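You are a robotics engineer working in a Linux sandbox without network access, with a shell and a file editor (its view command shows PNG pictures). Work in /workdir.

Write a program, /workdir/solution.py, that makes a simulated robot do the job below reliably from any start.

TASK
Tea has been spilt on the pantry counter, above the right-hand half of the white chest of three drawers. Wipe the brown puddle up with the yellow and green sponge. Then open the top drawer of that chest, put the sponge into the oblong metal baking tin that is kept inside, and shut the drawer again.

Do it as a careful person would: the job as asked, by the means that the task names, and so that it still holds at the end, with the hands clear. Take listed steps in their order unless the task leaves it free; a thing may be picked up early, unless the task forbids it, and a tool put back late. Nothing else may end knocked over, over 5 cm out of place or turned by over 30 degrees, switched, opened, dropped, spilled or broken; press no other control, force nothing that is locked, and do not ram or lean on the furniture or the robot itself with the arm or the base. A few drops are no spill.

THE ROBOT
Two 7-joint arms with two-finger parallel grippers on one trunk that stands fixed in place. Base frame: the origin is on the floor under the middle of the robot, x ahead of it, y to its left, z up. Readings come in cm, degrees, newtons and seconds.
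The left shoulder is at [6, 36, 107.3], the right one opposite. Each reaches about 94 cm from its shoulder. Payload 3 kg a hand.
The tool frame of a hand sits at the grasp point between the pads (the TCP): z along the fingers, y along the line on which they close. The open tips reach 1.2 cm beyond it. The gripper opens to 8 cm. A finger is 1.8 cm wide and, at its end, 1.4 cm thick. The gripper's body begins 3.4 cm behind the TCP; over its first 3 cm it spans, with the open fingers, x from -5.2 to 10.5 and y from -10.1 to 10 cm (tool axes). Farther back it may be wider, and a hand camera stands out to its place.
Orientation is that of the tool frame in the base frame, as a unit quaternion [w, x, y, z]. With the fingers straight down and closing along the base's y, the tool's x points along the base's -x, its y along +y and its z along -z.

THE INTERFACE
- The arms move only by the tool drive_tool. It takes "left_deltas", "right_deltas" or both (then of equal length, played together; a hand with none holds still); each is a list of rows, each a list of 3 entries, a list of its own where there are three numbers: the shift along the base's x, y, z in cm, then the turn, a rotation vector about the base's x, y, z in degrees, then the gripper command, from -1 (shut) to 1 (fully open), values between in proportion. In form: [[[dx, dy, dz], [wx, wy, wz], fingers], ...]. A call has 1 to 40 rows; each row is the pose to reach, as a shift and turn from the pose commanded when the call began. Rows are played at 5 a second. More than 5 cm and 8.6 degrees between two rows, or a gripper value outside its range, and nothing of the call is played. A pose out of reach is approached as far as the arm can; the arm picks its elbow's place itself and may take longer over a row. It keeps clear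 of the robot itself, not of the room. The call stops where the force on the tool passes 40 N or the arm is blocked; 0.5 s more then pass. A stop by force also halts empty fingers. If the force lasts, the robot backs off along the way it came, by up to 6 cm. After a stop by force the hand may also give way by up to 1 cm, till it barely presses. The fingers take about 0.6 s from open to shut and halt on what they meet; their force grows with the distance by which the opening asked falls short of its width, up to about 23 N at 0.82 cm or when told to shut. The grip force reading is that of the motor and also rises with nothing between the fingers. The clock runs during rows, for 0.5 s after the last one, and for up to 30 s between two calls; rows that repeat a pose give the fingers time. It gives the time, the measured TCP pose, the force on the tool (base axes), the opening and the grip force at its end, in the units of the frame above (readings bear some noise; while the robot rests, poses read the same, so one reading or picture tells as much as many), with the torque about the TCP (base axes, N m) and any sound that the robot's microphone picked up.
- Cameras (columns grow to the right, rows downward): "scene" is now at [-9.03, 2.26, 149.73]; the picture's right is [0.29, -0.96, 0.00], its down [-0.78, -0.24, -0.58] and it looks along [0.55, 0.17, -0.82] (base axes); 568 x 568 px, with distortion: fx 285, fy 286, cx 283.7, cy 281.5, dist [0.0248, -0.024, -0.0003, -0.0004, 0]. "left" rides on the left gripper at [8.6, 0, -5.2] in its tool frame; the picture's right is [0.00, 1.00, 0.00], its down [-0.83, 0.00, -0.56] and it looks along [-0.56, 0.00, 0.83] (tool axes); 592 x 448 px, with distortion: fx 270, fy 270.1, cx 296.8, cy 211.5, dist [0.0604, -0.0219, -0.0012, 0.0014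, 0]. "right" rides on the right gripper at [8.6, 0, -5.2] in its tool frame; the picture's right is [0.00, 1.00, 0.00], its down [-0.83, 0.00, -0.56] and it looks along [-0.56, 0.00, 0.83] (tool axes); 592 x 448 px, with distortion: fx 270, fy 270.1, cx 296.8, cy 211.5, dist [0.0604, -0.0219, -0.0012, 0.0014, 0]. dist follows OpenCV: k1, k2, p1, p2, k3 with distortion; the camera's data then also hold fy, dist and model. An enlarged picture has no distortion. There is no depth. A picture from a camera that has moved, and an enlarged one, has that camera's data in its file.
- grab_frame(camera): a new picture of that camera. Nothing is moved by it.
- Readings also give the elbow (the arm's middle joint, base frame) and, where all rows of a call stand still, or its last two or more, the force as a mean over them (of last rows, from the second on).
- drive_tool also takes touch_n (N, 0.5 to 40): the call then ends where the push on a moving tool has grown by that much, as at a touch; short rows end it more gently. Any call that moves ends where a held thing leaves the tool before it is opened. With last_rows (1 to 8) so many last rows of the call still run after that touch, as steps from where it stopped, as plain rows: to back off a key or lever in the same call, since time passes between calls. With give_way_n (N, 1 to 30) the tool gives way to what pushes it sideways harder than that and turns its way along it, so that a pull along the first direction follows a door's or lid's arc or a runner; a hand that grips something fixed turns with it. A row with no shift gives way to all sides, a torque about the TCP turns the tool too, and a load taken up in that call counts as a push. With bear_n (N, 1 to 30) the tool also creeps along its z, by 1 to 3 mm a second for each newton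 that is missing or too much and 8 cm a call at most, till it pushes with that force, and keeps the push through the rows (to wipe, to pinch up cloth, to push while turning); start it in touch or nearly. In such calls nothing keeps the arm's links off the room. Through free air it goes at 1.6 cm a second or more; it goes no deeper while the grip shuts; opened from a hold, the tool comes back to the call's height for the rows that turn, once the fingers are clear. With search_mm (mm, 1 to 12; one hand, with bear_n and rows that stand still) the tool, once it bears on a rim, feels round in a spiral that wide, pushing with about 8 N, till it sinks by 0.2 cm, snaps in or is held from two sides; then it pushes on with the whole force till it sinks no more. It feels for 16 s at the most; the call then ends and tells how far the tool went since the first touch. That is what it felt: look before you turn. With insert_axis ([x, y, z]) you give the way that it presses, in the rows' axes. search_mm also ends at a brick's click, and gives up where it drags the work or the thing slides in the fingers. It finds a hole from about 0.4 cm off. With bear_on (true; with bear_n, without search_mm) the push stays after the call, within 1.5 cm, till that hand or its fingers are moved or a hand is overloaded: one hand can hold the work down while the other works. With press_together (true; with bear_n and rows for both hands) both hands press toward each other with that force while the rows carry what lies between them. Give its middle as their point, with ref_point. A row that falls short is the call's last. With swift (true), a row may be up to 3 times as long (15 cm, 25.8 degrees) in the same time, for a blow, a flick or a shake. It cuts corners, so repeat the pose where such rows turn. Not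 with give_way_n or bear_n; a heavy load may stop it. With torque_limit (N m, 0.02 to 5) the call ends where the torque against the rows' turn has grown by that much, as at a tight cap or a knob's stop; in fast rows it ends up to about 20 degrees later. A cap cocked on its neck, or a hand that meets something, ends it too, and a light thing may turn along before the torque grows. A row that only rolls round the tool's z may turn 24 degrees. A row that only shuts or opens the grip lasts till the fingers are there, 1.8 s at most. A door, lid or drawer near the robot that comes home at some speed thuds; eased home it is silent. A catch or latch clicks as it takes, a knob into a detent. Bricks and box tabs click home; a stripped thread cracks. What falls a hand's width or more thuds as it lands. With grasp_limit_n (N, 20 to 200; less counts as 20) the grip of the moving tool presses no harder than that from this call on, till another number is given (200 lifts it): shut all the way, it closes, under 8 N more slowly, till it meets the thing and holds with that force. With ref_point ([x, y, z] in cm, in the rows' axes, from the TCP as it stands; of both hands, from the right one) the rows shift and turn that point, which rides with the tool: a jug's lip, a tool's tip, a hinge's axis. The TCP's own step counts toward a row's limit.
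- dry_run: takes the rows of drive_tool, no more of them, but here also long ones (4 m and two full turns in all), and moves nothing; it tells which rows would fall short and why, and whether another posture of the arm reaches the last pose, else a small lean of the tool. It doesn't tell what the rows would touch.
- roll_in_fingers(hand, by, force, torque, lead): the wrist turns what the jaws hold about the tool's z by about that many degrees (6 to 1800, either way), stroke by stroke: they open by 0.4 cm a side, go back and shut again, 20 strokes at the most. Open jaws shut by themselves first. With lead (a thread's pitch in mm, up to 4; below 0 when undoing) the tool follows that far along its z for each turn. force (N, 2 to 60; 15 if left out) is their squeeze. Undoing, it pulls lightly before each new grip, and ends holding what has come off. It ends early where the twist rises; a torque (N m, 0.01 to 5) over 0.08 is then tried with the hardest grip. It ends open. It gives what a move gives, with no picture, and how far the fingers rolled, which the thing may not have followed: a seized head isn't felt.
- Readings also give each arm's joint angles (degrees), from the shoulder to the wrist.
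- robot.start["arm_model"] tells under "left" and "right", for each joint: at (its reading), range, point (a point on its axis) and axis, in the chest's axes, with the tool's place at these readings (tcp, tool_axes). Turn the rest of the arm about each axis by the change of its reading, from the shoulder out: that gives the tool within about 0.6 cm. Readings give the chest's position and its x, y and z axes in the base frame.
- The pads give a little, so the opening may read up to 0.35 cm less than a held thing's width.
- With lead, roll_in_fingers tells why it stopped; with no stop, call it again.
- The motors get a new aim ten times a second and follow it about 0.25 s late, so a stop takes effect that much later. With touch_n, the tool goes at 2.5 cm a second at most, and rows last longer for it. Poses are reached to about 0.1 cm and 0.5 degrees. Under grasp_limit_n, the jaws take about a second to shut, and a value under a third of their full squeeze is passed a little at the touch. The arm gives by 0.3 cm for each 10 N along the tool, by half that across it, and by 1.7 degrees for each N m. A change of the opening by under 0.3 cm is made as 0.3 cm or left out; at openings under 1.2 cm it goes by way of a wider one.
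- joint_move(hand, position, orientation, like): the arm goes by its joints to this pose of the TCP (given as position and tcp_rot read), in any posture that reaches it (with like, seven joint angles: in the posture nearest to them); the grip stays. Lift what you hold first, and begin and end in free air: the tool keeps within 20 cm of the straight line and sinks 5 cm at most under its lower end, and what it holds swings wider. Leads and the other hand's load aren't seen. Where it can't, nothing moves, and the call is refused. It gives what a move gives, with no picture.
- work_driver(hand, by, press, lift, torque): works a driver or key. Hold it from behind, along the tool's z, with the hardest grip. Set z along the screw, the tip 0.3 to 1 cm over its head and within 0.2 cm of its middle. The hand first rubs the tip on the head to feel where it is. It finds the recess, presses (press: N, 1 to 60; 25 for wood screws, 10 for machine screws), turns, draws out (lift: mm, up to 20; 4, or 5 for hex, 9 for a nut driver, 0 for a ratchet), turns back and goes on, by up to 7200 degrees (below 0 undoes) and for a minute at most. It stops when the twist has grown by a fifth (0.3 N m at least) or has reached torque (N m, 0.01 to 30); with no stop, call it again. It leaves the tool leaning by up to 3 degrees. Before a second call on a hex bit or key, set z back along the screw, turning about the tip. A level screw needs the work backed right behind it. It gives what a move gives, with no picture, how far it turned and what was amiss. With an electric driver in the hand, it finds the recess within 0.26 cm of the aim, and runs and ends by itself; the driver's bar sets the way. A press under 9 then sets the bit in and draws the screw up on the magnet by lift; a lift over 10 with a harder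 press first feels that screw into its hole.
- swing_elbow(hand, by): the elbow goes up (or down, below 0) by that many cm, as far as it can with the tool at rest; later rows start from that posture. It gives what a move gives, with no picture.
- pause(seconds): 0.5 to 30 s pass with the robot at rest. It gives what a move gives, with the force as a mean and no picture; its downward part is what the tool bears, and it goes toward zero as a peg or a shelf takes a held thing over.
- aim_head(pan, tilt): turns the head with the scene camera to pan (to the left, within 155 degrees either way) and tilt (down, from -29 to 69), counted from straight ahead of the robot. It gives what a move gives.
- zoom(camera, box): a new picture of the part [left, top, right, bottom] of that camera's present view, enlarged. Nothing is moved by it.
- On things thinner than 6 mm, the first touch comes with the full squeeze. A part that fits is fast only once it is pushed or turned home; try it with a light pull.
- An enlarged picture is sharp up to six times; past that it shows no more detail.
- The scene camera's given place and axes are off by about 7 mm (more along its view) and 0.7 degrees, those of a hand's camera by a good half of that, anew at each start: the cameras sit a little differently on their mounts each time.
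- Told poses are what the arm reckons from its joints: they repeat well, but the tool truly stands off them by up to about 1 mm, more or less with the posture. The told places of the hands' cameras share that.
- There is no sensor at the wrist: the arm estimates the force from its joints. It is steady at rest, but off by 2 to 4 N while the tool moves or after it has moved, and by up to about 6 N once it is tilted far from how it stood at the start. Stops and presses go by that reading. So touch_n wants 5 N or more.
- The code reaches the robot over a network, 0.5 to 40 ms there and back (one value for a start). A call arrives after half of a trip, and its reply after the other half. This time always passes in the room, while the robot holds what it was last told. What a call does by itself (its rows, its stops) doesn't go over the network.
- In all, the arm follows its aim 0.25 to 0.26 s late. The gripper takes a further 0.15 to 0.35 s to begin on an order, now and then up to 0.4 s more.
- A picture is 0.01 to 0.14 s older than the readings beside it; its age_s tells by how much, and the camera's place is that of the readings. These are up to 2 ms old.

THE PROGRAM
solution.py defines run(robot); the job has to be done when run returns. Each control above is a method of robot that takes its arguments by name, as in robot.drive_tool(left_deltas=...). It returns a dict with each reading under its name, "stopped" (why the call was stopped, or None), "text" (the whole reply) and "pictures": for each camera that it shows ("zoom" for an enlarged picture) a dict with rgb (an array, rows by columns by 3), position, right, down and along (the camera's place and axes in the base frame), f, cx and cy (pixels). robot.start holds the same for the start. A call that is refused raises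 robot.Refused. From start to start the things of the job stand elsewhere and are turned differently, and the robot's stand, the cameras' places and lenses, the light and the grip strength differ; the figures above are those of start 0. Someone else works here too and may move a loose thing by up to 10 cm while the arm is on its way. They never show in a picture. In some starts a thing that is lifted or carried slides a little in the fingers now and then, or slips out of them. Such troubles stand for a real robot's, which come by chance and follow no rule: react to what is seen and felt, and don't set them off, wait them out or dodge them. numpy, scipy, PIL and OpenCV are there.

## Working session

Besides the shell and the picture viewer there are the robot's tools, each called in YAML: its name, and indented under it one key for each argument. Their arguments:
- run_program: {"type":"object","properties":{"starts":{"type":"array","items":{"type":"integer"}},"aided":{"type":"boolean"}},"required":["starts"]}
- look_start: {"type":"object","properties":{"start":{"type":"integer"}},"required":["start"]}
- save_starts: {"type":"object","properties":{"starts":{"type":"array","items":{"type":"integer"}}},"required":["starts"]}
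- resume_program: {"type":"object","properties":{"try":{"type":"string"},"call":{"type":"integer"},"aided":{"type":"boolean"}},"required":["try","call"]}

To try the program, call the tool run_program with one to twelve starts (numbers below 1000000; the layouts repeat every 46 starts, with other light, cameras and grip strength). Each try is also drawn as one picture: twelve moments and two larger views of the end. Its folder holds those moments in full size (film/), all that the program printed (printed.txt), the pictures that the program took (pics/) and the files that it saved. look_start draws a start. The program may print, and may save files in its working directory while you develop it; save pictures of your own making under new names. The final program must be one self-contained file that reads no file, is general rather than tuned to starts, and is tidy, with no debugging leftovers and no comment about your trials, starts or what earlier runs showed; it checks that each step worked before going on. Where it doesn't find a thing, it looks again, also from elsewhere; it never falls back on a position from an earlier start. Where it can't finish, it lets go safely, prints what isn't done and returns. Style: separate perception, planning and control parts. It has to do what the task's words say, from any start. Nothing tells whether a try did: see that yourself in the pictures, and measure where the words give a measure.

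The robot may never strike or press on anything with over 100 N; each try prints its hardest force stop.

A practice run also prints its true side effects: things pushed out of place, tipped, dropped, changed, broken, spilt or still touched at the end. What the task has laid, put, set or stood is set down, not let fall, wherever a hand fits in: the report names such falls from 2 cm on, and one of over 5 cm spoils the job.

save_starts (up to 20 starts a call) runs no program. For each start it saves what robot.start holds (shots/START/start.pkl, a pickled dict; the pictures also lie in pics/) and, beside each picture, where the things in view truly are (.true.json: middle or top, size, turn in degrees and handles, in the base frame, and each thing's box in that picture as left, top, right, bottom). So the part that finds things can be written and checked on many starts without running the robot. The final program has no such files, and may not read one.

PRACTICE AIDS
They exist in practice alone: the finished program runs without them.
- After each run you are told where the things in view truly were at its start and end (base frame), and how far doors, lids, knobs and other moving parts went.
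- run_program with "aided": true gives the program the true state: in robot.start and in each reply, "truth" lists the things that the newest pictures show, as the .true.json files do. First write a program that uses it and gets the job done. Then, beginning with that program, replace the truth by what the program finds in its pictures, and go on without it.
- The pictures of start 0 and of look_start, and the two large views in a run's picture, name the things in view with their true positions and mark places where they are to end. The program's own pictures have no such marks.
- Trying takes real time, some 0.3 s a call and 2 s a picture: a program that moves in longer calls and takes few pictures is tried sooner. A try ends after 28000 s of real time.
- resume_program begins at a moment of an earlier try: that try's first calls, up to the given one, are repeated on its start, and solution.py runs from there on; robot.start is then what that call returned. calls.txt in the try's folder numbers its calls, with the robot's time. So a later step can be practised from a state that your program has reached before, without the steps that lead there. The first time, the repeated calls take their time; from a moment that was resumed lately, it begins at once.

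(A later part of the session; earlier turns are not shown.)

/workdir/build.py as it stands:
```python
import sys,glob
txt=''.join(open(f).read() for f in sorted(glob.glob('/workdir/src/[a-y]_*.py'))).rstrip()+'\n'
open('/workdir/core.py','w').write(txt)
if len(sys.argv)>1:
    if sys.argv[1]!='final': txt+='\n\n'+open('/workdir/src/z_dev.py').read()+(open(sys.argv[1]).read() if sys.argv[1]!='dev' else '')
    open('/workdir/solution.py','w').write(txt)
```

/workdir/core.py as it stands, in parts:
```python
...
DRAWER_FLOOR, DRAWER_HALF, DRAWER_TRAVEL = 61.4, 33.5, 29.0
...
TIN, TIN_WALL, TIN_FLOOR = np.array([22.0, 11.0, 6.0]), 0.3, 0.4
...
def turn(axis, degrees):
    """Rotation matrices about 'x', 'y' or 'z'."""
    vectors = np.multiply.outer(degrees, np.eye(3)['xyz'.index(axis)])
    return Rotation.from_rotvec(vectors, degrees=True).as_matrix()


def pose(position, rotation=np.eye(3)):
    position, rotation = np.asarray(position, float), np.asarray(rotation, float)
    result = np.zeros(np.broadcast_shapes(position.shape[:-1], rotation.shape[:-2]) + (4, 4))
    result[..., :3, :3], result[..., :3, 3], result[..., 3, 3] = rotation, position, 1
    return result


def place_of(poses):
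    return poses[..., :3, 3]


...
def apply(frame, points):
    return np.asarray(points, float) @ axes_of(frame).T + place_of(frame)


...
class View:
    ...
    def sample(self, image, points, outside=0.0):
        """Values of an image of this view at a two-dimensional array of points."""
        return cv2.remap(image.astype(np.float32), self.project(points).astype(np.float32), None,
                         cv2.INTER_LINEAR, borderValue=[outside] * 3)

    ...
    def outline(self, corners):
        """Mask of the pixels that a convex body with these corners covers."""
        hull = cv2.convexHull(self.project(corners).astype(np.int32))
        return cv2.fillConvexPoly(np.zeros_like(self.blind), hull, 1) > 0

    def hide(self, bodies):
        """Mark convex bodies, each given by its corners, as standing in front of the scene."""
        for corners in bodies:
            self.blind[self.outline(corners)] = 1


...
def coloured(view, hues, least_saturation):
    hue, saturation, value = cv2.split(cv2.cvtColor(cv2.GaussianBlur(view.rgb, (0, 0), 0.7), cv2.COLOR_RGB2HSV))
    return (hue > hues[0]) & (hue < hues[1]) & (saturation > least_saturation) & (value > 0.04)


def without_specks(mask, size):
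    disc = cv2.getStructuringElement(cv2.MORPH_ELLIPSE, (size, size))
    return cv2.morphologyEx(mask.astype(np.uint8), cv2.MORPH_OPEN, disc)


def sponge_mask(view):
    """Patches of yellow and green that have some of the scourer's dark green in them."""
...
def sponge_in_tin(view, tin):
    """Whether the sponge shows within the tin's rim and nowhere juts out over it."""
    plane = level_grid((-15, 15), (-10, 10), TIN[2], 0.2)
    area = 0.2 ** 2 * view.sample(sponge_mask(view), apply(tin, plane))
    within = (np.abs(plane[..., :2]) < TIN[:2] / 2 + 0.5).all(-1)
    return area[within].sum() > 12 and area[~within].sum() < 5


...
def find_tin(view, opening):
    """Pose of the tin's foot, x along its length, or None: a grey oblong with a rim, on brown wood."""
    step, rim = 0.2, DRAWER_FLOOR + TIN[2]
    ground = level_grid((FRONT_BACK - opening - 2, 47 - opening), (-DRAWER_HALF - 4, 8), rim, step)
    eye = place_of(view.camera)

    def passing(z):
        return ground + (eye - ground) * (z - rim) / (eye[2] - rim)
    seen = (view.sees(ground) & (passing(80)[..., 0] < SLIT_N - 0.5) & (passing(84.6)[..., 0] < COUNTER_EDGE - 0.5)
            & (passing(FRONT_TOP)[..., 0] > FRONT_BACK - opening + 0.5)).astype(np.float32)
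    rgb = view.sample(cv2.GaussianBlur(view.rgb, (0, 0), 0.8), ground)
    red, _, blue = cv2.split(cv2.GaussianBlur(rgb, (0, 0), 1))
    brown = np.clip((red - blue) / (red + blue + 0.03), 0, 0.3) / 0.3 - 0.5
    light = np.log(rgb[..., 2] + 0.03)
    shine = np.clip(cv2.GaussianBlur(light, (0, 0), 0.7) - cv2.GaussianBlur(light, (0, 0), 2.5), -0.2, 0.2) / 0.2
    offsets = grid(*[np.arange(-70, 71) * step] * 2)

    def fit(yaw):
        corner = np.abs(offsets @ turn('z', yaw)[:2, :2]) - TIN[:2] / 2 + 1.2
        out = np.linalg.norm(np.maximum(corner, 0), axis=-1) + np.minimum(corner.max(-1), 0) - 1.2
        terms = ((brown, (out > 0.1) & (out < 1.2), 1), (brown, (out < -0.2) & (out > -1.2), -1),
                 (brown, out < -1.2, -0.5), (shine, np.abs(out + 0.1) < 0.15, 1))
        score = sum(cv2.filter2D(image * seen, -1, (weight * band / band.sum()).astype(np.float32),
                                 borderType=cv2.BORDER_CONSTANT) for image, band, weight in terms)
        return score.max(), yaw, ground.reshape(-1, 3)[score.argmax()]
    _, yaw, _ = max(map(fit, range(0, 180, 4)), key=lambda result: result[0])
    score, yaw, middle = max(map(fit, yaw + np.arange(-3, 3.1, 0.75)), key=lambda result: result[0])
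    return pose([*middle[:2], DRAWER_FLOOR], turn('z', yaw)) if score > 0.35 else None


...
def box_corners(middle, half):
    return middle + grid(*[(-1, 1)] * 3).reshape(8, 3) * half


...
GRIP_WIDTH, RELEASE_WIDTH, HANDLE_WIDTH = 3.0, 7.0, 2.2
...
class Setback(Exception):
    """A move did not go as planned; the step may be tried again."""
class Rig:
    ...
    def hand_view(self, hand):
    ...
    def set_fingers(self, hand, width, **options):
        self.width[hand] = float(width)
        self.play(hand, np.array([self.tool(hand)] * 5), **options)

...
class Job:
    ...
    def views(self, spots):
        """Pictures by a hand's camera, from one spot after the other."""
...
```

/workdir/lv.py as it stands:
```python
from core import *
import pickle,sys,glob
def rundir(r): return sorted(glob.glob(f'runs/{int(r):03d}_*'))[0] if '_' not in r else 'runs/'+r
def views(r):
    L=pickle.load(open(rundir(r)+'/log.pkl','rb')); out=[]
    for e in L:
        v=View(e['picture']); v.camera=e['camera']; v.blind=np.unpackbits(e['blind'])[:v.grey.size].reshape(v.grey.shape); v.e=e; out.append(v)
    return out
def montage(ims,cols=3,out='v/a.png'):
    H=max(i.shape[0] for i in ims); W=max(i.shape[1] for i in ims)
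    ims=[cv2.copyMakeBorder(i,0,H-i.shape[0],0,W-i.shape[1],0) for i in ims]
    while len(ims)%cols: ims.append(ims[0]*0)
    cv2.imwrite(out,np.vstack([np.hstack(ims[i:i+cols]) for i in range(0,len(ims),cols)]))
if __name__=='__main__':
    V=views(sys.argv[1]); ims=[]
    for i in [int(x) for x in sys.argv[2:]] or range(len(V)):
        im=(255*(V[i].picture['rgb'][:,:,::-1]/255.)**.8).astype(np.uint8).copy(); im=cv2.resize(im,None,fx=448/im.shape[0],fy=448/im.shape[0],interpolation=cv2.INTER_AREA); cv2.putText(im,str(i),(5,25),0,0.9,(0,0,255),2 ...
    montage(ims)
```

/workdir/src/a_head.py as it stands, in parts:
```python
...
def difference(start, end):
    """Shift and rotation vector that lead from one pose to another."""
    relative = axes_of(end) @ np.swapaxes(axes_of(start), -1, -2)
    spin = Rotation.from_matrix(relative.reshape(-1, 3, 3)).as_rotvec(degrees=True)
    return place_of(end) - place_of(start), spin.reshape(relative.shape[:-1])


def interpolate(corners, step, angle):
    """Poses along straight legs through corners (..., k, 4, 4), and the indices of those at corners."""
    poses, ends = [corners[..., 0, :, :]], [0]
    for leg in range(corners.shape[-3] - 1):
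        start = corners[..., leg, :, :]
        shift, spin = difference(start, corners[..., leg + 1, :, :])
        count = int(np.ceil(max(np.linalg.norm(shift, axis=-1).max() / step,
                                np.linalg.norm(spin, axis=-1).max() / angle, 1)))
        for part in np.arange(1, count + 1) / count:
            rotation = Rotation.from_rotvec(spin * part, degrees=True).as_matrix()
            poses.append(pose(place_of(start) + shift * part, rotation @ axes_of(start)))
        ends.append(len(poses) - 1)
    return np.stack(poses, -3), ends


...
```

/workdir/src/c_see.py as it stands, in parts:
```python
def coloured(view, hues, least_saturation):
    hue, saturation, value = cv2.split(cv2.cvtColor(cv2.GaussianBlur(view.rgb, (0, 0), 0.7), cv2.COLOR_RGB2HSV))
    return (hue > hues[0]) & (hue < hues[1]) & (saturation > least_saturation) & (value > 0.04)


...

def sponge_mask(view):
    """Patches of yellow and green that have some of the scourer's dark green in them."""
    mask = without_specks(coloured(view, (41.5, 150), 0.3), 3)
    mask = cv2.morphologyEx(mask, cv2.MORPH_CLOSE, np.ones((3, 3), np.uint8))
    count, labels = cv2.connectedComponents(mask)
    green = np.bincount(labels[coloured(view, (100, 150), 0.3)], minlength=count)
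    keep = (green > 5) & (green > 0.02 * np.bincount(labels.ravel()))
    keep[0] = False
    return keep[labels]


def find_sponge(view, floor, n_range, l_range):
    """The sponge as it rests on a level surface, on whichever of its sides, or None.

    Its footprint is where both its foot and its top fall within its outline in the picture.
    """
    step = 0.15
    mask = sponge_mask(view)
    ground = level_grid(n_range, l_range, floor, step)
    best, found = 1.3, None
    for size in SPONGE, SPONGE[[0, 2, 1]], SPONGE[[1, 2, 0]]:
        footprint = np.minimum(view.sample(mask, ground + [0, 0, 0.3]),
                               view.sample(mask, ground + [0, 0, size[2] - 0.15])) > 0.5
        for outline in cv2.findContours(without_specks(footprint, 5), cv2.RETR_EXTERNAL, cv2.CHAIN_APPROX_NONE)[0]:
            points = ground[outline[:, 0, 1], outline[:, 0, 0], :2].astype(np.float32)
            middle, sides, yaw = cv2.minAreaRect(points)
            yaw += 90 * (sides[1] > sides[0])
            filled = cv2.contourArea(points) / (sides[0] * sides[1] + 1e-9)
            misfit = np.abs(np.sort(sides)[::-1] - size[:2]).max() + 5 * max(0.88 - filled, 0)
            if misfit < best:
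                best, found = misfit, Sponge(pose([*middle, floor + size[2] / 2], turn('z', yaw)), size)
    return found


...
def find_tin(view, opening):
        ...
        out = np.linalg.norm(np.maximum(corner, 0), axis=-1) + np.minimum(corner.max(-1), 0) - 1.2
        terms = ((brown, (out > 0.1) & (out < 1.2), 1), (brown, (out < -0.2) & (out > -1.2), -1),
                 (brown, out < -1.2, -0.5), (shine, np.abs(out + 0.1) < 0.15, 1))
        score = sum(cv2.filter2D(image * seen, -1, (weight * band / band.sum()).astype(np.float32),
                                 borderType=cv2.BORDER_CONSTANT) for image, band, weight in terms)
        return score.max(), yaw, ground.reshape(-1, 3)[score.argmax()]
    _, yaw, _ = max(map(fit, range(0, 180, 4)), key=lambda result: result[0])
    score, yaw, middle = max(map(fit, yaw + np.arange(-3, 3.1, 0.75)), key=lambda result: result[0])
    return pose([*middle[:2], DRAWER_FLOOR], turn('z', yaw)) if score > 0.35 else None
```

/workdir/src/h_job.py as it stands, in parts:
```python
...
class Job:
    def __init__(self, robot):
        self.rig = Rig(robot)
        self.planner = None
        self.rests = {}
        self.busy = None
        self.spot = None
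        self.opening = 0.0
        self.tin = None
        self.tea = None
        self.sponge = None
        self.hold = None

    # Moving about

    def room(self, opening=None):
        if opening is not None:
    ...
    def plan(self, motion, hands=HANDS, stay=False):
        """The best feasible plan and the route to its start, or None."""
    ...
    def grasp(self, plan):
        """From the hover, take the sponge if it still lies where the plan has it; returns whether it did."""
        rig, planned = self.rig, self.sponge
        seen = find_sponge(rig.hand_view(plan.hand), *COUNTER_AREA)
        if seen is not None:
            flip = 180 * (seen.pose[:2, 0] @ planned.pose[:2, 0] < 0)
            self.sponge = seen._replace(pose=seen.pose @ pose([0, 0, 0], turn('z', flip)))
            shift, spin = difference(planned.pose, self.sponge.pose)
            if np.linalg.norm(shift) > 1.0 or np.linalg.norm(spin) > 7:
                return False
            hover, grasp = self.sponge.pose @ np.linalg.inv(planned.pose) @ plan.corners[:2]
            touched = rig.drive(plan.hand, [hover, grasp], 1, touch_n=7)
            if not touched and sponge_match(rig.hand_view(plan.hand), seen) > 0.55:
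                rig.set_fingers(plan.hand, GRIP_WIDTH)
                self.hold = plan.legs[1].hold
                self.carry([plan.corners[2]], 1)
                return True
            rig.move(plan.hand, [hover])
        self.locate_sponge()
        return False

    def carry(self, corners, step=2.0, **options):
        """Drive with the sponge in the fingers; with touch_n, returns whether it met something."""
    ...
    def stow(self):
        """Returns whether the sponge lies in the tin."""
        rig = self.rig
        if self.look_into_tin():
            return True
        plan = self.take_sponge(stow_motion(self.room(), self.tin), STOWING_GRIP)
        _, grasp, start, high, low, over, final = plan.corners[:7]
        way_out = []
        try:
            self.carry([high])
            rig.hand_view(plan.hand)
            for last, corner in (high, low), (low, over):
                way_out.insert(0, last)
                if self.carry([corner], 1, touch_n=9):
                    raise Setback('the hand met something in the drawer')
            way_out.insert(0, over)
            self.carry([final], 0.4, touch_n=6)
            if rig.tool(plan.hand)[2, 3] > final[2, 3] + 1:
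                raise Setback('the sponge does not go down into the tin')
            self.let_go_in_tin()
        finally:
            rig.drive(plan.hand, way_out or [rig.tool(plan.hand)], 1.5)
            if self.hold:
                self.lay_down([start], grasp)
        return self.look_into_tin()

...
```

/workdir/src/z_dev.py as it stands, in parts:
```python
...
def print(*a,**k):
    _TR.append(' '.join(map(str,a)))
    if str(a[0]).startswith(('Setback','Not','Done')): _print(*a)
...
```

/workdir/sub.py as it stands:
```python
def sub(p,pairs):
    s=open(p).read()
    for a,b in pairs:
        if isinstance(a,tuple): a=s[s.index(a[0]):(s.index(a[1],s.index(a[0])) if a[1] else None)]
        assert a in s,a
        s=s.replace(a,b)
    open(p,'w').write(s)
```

View /workdir/v/a.png

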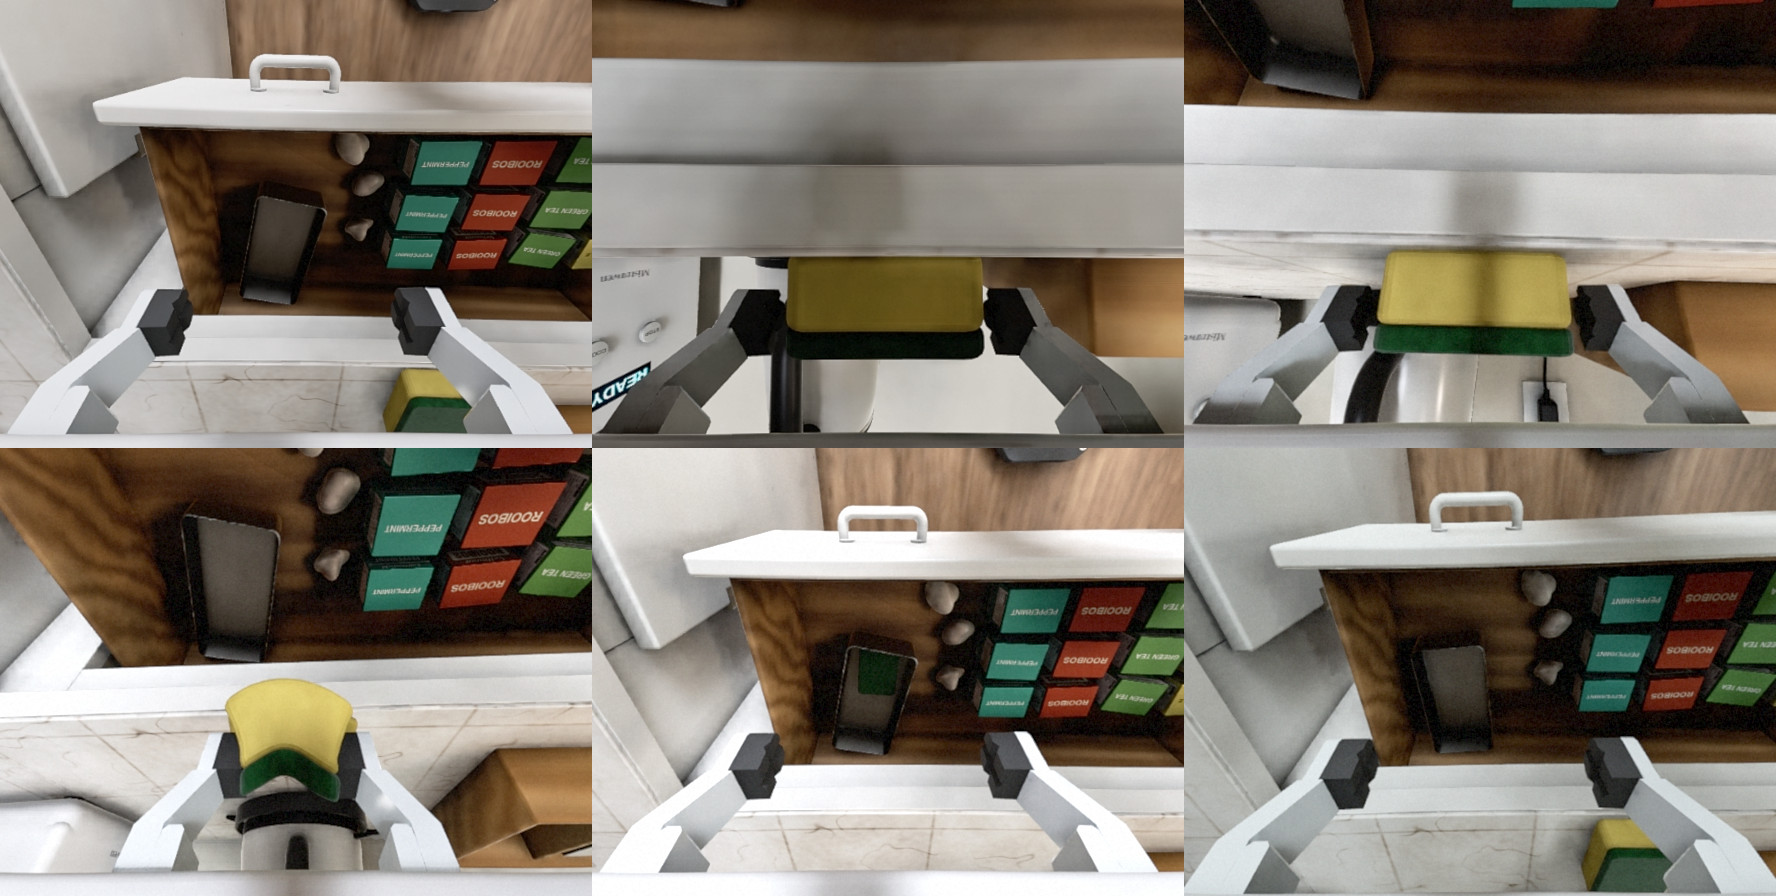

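```bash
cd /workdir; export OMP_NUM_THREADS=1; cat > tt.py <<'E'
from lv import *
import core,sys,re,os
def dataset(prefixes):
    out=[]
    for r in prefixes:
      for d in sorted(glob.glob(f'runs/{r}_*')):
        d=d[5:]
        if not os.path.exists(f'runs/{d}/log.pkl'): continue
        seen=set()
        for i,v in enumerate(views(d)):
            T=v.e['truth']
            if not v.e['hand'] or 'top pantry drawer' not in T or 'loaf pan' not in T: continue
            o=T['top pantry drawer']['now']; c=place_of(v.camera)
            if o<8 or c[2]<94 or not(v.e['caller']=='stow' or c[0]<-17): continue
            t=T['loaf pan']; tin=v.e['base']@pose([*t['centre'][:2],61.4],turn('z',t['yaw']+90))
            sp=apply(v.e['base'],T['sponge']['centre'])
            key=(tuple(c.round(0)),round(o),sp[2]<70)
            if key in seen: continue
            seen.add(key); out.append((d,i,v,o,tin,sp))
    return out
if __name__=='__main__':
  for d,i,v,o,tin,sp in dataset(sys.argv[1:]):
    core.DEBUG=[]; t=find_tin(v,o)
    e='None' if t is None else '%5.1f %5.1f %4.0f'%(*(t-tin)[:2,3],(np.degrees(np.arctan2(t[1,0],t[0,0])-np.arctan2(tin[1,0],tin[0,0]))+90)%180-90)
    print(d,i,v.e['caller'],'o %.0f'%o,e,np.round(core.DEBUG,2),'in' if sp[2]<66 else '--',t is not None and sponge_in_tin(v,t))
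E
python3 - <<'E'
from sub import sub
sub('src/c_see.py',[(("    red, _, blue = cv2.split","    light = np.log"),'''    smooth = cv2.GaussianBlur(rgb, (0, 0), 1)
    red, _, blue = cv2.split(smooth)
    brown = np.clip((red - blue) / (red + blue + 0.03), 0, 0.4) / 0.4 - 0.5
    colour = np.clip(np.ptp(smooth, axis=2) / (smooth.max(2) + smooth.min(2) + 0.03), 0, 0.4) / 0.4 - 0.5
    colour *= 1 - view.sample(sponge_mask(view), ground)
'''),
("(brown, (out < -0.2) & (out > -1.2), -1),","(colour, (out < -0.2) & (out > -1.2), -1),"),("(brown, out < -1.2, -0.5)","(colour, out < -1.2, -0.7)"),
("    return pose([*middle[:2], DRAWER_FLOOR]","    globals().get('DEBUG', []).append(score)\n    return pose([*middle[:2], DRAWER_FLOOR]")])
E
python3 build.py; python3 tt.py 015 016 017 020
```

```text
015_start3 12 views o 21  -0.3   0.1    1 [1.5] -- False
015_start3 13 views o 21  -0.3   0.1    1 [1.6] -- False
015_start3 18 stow o 21  -0.1   0.1    0 [1.44] -- False
015_start3 25 views o 21  -0.2   0.0    1 [1.36] -- True
015_start5 12 views o 29   0.1  -0.1   -0 [1.74] -- False
015_start5 13 views o 29   0.1  -0.1   -0 [1.7] -- False
015_start5 25 views o 29   0.3  -0.1    0 [1.66] in False
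017_start0 10 views o 29   0.0   0.1    0 [1.64] -- False
017_start0 18 stow o 29   0.2   0.1    0 [1.72] -- False
017_start0 23 views o 29   0.0   0.1    1 [1.46] in True
017_start1 10 views o 29   0.1   0.0   -0 [1.65] -- False
017_start1 16 stow o 29  -0.1   0.0   -0 [1.62] -- False
017_start1 21 views o 29  -0.1   0.0   -0 [1.53] in True
017_start2 10 views o 9  -0.4  -0.2   -0 [0.59] -- False
017_start2 11 views o 30  -0.2  -0.1   -0 [1.49] -- False
017_start2 13 views o 30  -0.2  -0.3   -0 [1.48] -- False
017_start2 19 stow o 30   0.0  -0.3    0 [1.49] -- False
017_start2 24 views o 30  -0.2  -0.3   -0 [1.42] in True
017_start3 10 views o 22  -0.3   0.0    2 [1.39] -- False
017_start3 21 views o 22  -0.3   0.0    1 [1.25] in True
017_start4 10 views o 22  -0.4   0.1   -0 [0.9] -- False
017_start4 20 stow o 22  -0.0  -0.1   -0 [1.24] -- False
017_start4 25 views o 22  -0.3   0.0    0 [0.9] in False
017_start6 10 views o 29   0.3   0.1   -0 [1.26] -- False
017_start6 16 stow o 29   0.3   0.3   -1 [1.19] -- False
017_start6 21 views o 29   0.2  -0.0   -0 [1.47] in False
017_start8 10 views o 29   0.3   0.1   -0 [1.49] -- False
017_start8 21 views o 29   0.1   0.3   -0 [1.5] in True
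020_start13 8 views o 23   0.1  -0.1   -0 [0.87] -- False
020_start4 8 views o 22  -0.4   0.1   -0 [0.86] -- False
020_start4 17 views o 22  -0.4   0.1    0 [1.01] -- False
020_start4 24 stow o 22   0.2  -0.1   -1 [0.96] -- False
020_start4 25 views o 22  -0.0  -0.1   -0 [1.07] in True
020_start6 8 views o 29   0.1  -0.1   -0 [1.29] -- False
020_start6 13 stow o 29   0.3  -0.1   -1 [1.23] -- False
020_start6 14 views o 29  -0.1  -0.1   -1 [1.11] in True
020_start7 12 views o 23  -0.2   0.1   -1 [1.34] -- False
020_start7 17 stow o 23  -0.2   0.3   -0 [1.45] -- False
020_start7 18 views o 23  -0.2   0.1   -1 [1.18] in True
```

```bash
cd /workdir; export OMP_NUM_THREADS=1; python3 - <<'E'
from tt import *
ims=[]; fs=[]
for d,i,v,o,tin,sp in dataset(['015','017','020']):
    if (d,i) in (('015_start3',25),('015_start5',25),('017_start4',25),('017_start6',21),('017_start2',10),('020_start6',14)):
        im=(255*(v.picture['rgb'][:,:,::-1]/255.)**.6).astype(np.uint8); m=sponge_mask(v).astype(np.uint8)
        im=np.ascontiguousarray(im); cv2.drawContours(im,cv2.findContours(m,cv2.RETR_EXTERNAL,cv2.CHAIN_APPROX_NONE)[0],-1,(255,0,255),1)
        cv2.putText(im,d+' %d'%i,(5,25),0,0.7,(0,0,255),2); ims.append(im); print(d,sp.round(1))
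    v.hide([apply(tin,box_corners(np.array([0,0,3]),TIN/2+1))]); core.DEBUG=[]; find_tin(v,o); fs.append(core.DEBUG[0])
print(np.round(sorted(fs),2)); montage(ims)
E
```

```text
015_start3 [  1.1 -16.6  66.5]
015_start5 [-17.8 -20.3  63. ]
017_start2 [ 8.2 -6.5 89.1]
017_start4 [ -3.5 -18.2  63.4]
017_start6 [  2.9 -26.1  63. ]
020_start6 [ -4.5 -24.1  63.4]
[0.14 0.19 0.24 0.25 0.25 0.25 0.25 0.25 0.25 0.25 0.26 0.26 0.26 0.28
 0.29 0.29 0.29 0.3  0.3  0.31 0.31 0.31 0.32 0.32 0.32 0.32 0.33 0.34
 0.34 0.35 0.35 0.36 0.37 0.38 0.43 0.46 0.47 0.49 0.5 ]
```

View /workdir/v/a.png

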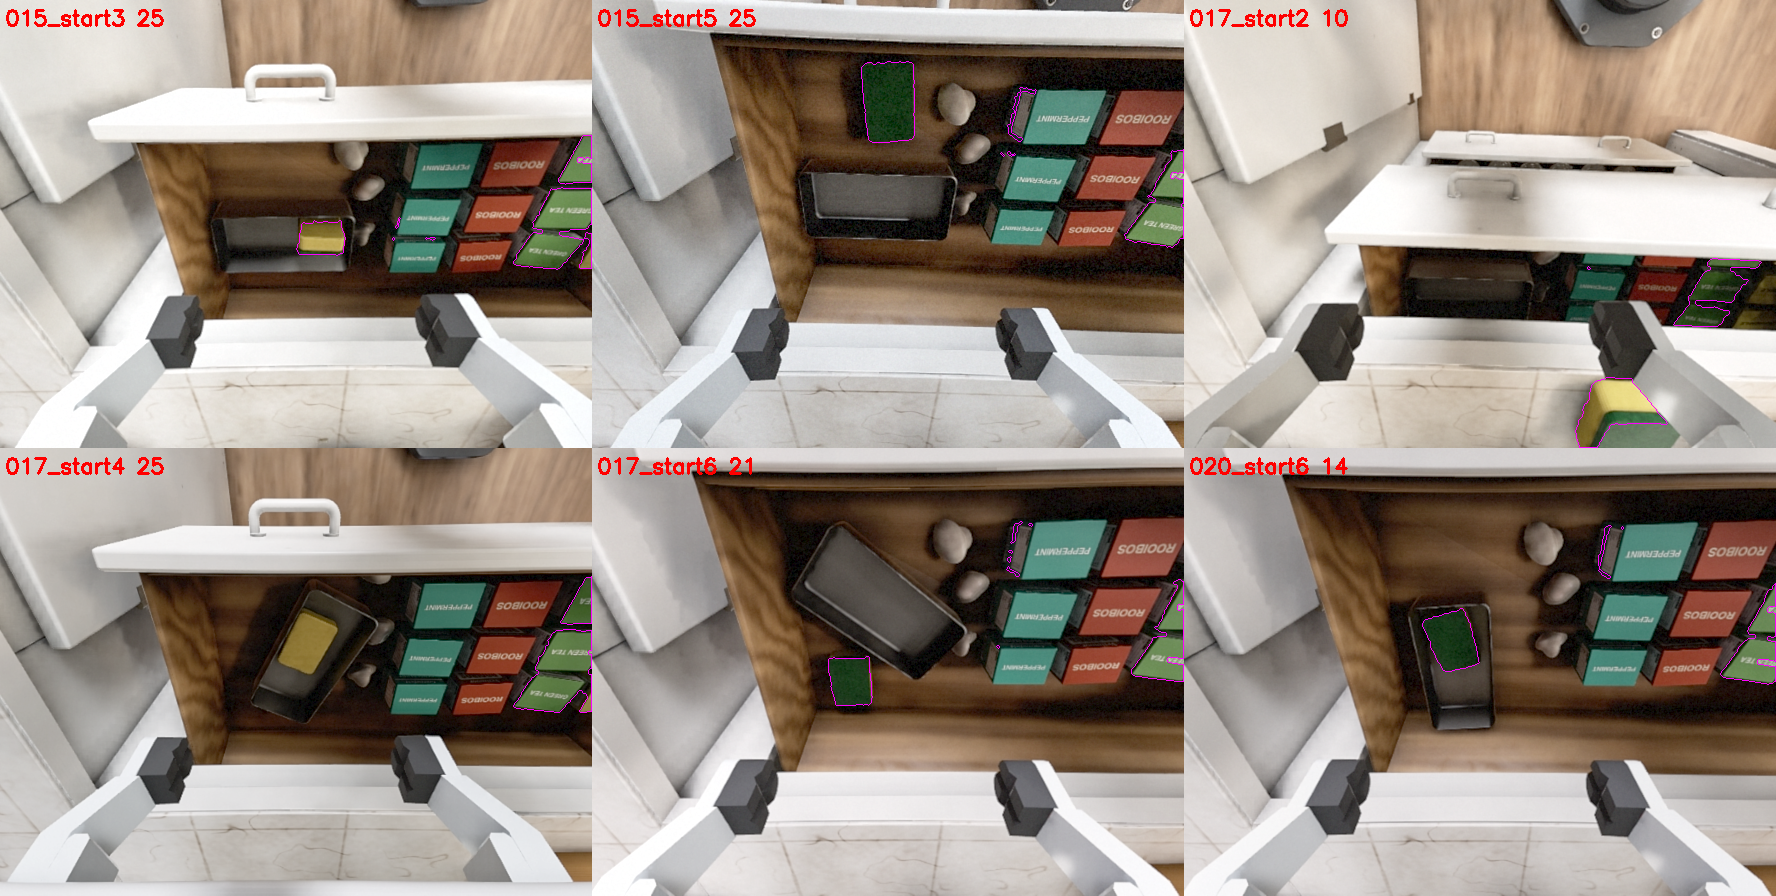

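```bash
cd /workdir; export OMP_NUM_THREADS=1; python3 - <<'E'
from lv import *
import os
rows=[]
for d in sorted(glob.glob('runs/01[5-7]_*')+glob.glob('runs/020_*')):
    d=d[5:]; Y=[];O=[]
    for i,v in enumerate(views(d)):
        if not v.e['hand'] or 'sponge' not in v.e['truth']: continue
        h,s,val=cv2.split(cv2.cvtColor(cv2.GaussianBlur(v.rgb,(0,0),0.7),cv2.COLOR_RGB2HSV))
        m=without_specks(coloured(v,(41.5,150),0.3),3); m=cv2.morphologyEx(m,cv2.MORPH_CLOSE,np.ones((3,3),np.uint8))
        n,lab=cv2.connectedComponents(m); c=apply(v.e['base'],v.e['truth']['sponge']['centre'])
        near=v.outline(box_corners(c,np.array([3,3,2.])))
        for k in range(1,n):
            a=lab==k; y=a&(h<70)
            if y.sum()<150 or y.sum()<0.3*a.sum(): continue
            r=(round(float(np.median(h[y]))),round(float(np.median(s[y])),2))
            if (a&near).sum()>50: Y.append(r)
            else: O.append((i,*r,int(a.sum()),tuple(int(x) for x in np.argwhere(a).mean(0))))
    Y=np.array(Y); print(d,'sponge hue',Y[:,0].min(),Y[:,0].max(),'sat',Y[:,1].min(),'others',[o[:4] for o in O if o[1]>43][:7])
E
```

```text
015_start3 sponge hue 45.0 65.0 sat 0.53 others [(7, 45, 0.33, 340), (8, 45, 0.34, 261), (9, 46, 0.34, 223), (23, 62, 0.46, 997)]
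015_start5 sponge hue 46.0 56.0 sat 0.47 others [(14, 48, 0.6, 386), (23, 45, 0.37, 344), (23, 45, 0.37, 509), (23, 45, 0.37, 226), (23, 44, 0.39, 190), (23, 46, 0.35, 150), (24, 46, 0.38, 8010)]
016_start5 sponge hue 46.0 52.0 sat 0.56 others []
017_start0 sponge hue 48.0 53.0 sat 0.42 others [(22, 50, 0.44, 175), (22, 44, 0.38, 457), (22, 44, 0.41, 170), (22, 44, 0.44, 307)]
017_start1 sponge hue 48.0 55.0 sat 0.51 others []
017_start2 sponge hue 45.0 59.0 sat 0.35 others [(8, 45, 0.33, 175), (10, 44, 0.82, 342), (10, 46, 0.8, 381), (16, 44, 0.43, 1483), (20, 45, 0.47, 6369), (20, 45, 0.56, 943), (20, 45, 0.41, 825)]
017_start3 sponge hue 45.0 60.0 sat 0.59 others [(8, 45, 0.32, 268), (19, 47, 0.36, 676), (19, 44, 0.36, 196), (20, 53, 0.47, 283), (20, 44, 0.38, 462), (20, 44, 0.42, 4041), (20, 44, 0.47, 379)]
017_start4 sponge hue 42.0 64.0 sat 0.38 others [(14, 45, 0.34, 191), (16, 44, 0.39, 247), (16, 45, 0.34, 155), (23, 49, 0.42, 613), (23, 52, 0.41, 233), (23, 47, 0.38, 178), (24, 47, 0.39, 1406)]
017_start6 sponge hue 44.0 56.0 sat 0.47 others [(19, 59, 0.38, 245), (19, 44, 0.46, 2365), (20, 51, 0.52, 1756), (20, 47, 0.43, 2427)]
017_start7 sponge hue 45.0 46.0 sat 0.67 others []
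017_start8 sponge hue 46.0 56.0 sat 0.48 others [(19, 49, 0.35, 301), (19, 49, 0.36, 358), (19, 48, 0.36, 674), (19, 48, 0.37, 1097), (19, 50, 0.34, 228), (19, 48, 0.38, 249), (20, 44, 0.43, 1656)]
020_start13 sponge hue 46.0 48.0 sat 0.64 others [(6, 49, 0.35, 675), (13, 51, 0.59, 176), (16, 50, 0.68, 3908), (25, 49, 0.67, 158)]
020_start4 sponge hue 43.0 49.0 sat 0.37 others []
020_start6 sponge hue 46.0 52.0 sat 0.5 others []
020_start7 sponge hue 45.0 54.0 sat 0.57 others []
```

```bash
cd /workdir; export OMP_NUM_THREADS=1; python3 - <<'E'
from sub import sub
sub('src/c_see.py',[(("def sponge_mask","def find_sponge"),'''def sponge_mask(view):
    """Patches of yellow and green that are vivid or have some of the scourer's dark green in them."""
    mask = without_specks(coloured(view, (41.5, 150), 0.3), 3)
    mask = cv2.morphologyEx(mask, cv2.MORPH_CLOSE, np.ones((3, 3), np.uint8))
    count, labels = cv2.connectedComponents(mask)
    size, green, vivid = (np.bincount(labels[part], minlength=count) for part in (
        labels > 0, coloured(view, (100, 150), 0.3), coloured(view, (43.5, 150), 0.5)))
    return ((size > 20) & ((green > 0.02 * size) | (vivid > 0.5 * size)))[labels]


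'''),("(value > 0.04)","(value > 0.03)"),("if score > 0.35 else","if score > 0.55 else")])
sub('src/h_job.py',[("""            self.carry([high])
            rig.hand_view(plan.hand)
""","""            self.carry([high])
            tin = find_tin(rig.hand_view(plan.hand), self.opening)
            if tin is not None and has_moved(self.tin, tin):
                raise Setback('the tin has been moved')
"""),
(("        if seen is not None:\n            flip","            touched ="),'''        if seen is not None:
            self.sponge = seen._replace(pose=aligned(seen.pose, planned.pose))
            if has_moved(planned.pose, seen.pose):
                return False
            hover, grasp = self.sponge.pose @ np.linalg.inv(planned.pose) @ plan.corners[:2]
'''),
("""        self.hold = None
        for _ in range(3):
            rig.set_fingers(hand, RELEASE_WIDTH)
""","""        self.hold = None
        for _ in range(3):
            for width in np.linspace(RELEASE_WIDTH - 1.6, RELEASE_WIDTH, 5):
                rig.set_fingers(hand, width)
"""),
])
sub('src/a_head.py',[("def interpolate",'''def aligned(oblong, reference):
    """Of the two poses that an oblong thing can be said to have, the one nearer to the reference."""
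    return oblong @ pose([0, 0, 0], turn('z', 180 * (oblong[:3, 0] @ reference[:3, 0] < 0)))


def has_moved(before, after):
    """Whether an oblong thing lies clearly elsewhere than before."""
    shift, spin = difference(before, aligned(after, before))
    return np.linalg.norm(shift) > 1.1 or np.linalg.norm(spin) > 7


def interpolate''')])
E
python3 build.py dev; python3 tt.py 015 017 020 | awk '{print $1,$2,$(NF-2),$(NF-1),$NF}' | grep -v "\-\- False"
```

```text
015_start3 25 [1.36] -- True
015_start5 25 [1.66] in False
017_start0 23 [1.46] in True
017_start1 21 [1.53] in True
017_start2 24 [1.42] in True
017_start3 21 [1.25] in True
017_start4 25 [0.9] in False
017_start6 21 [1.47] in False
017_start8 21 [1.5] in True
020_start4 25 [1.07] in True
020_start6 14 [1.11] in True
020_start7 18 [1.18] in Truegrep: warning: stray \ before -
```

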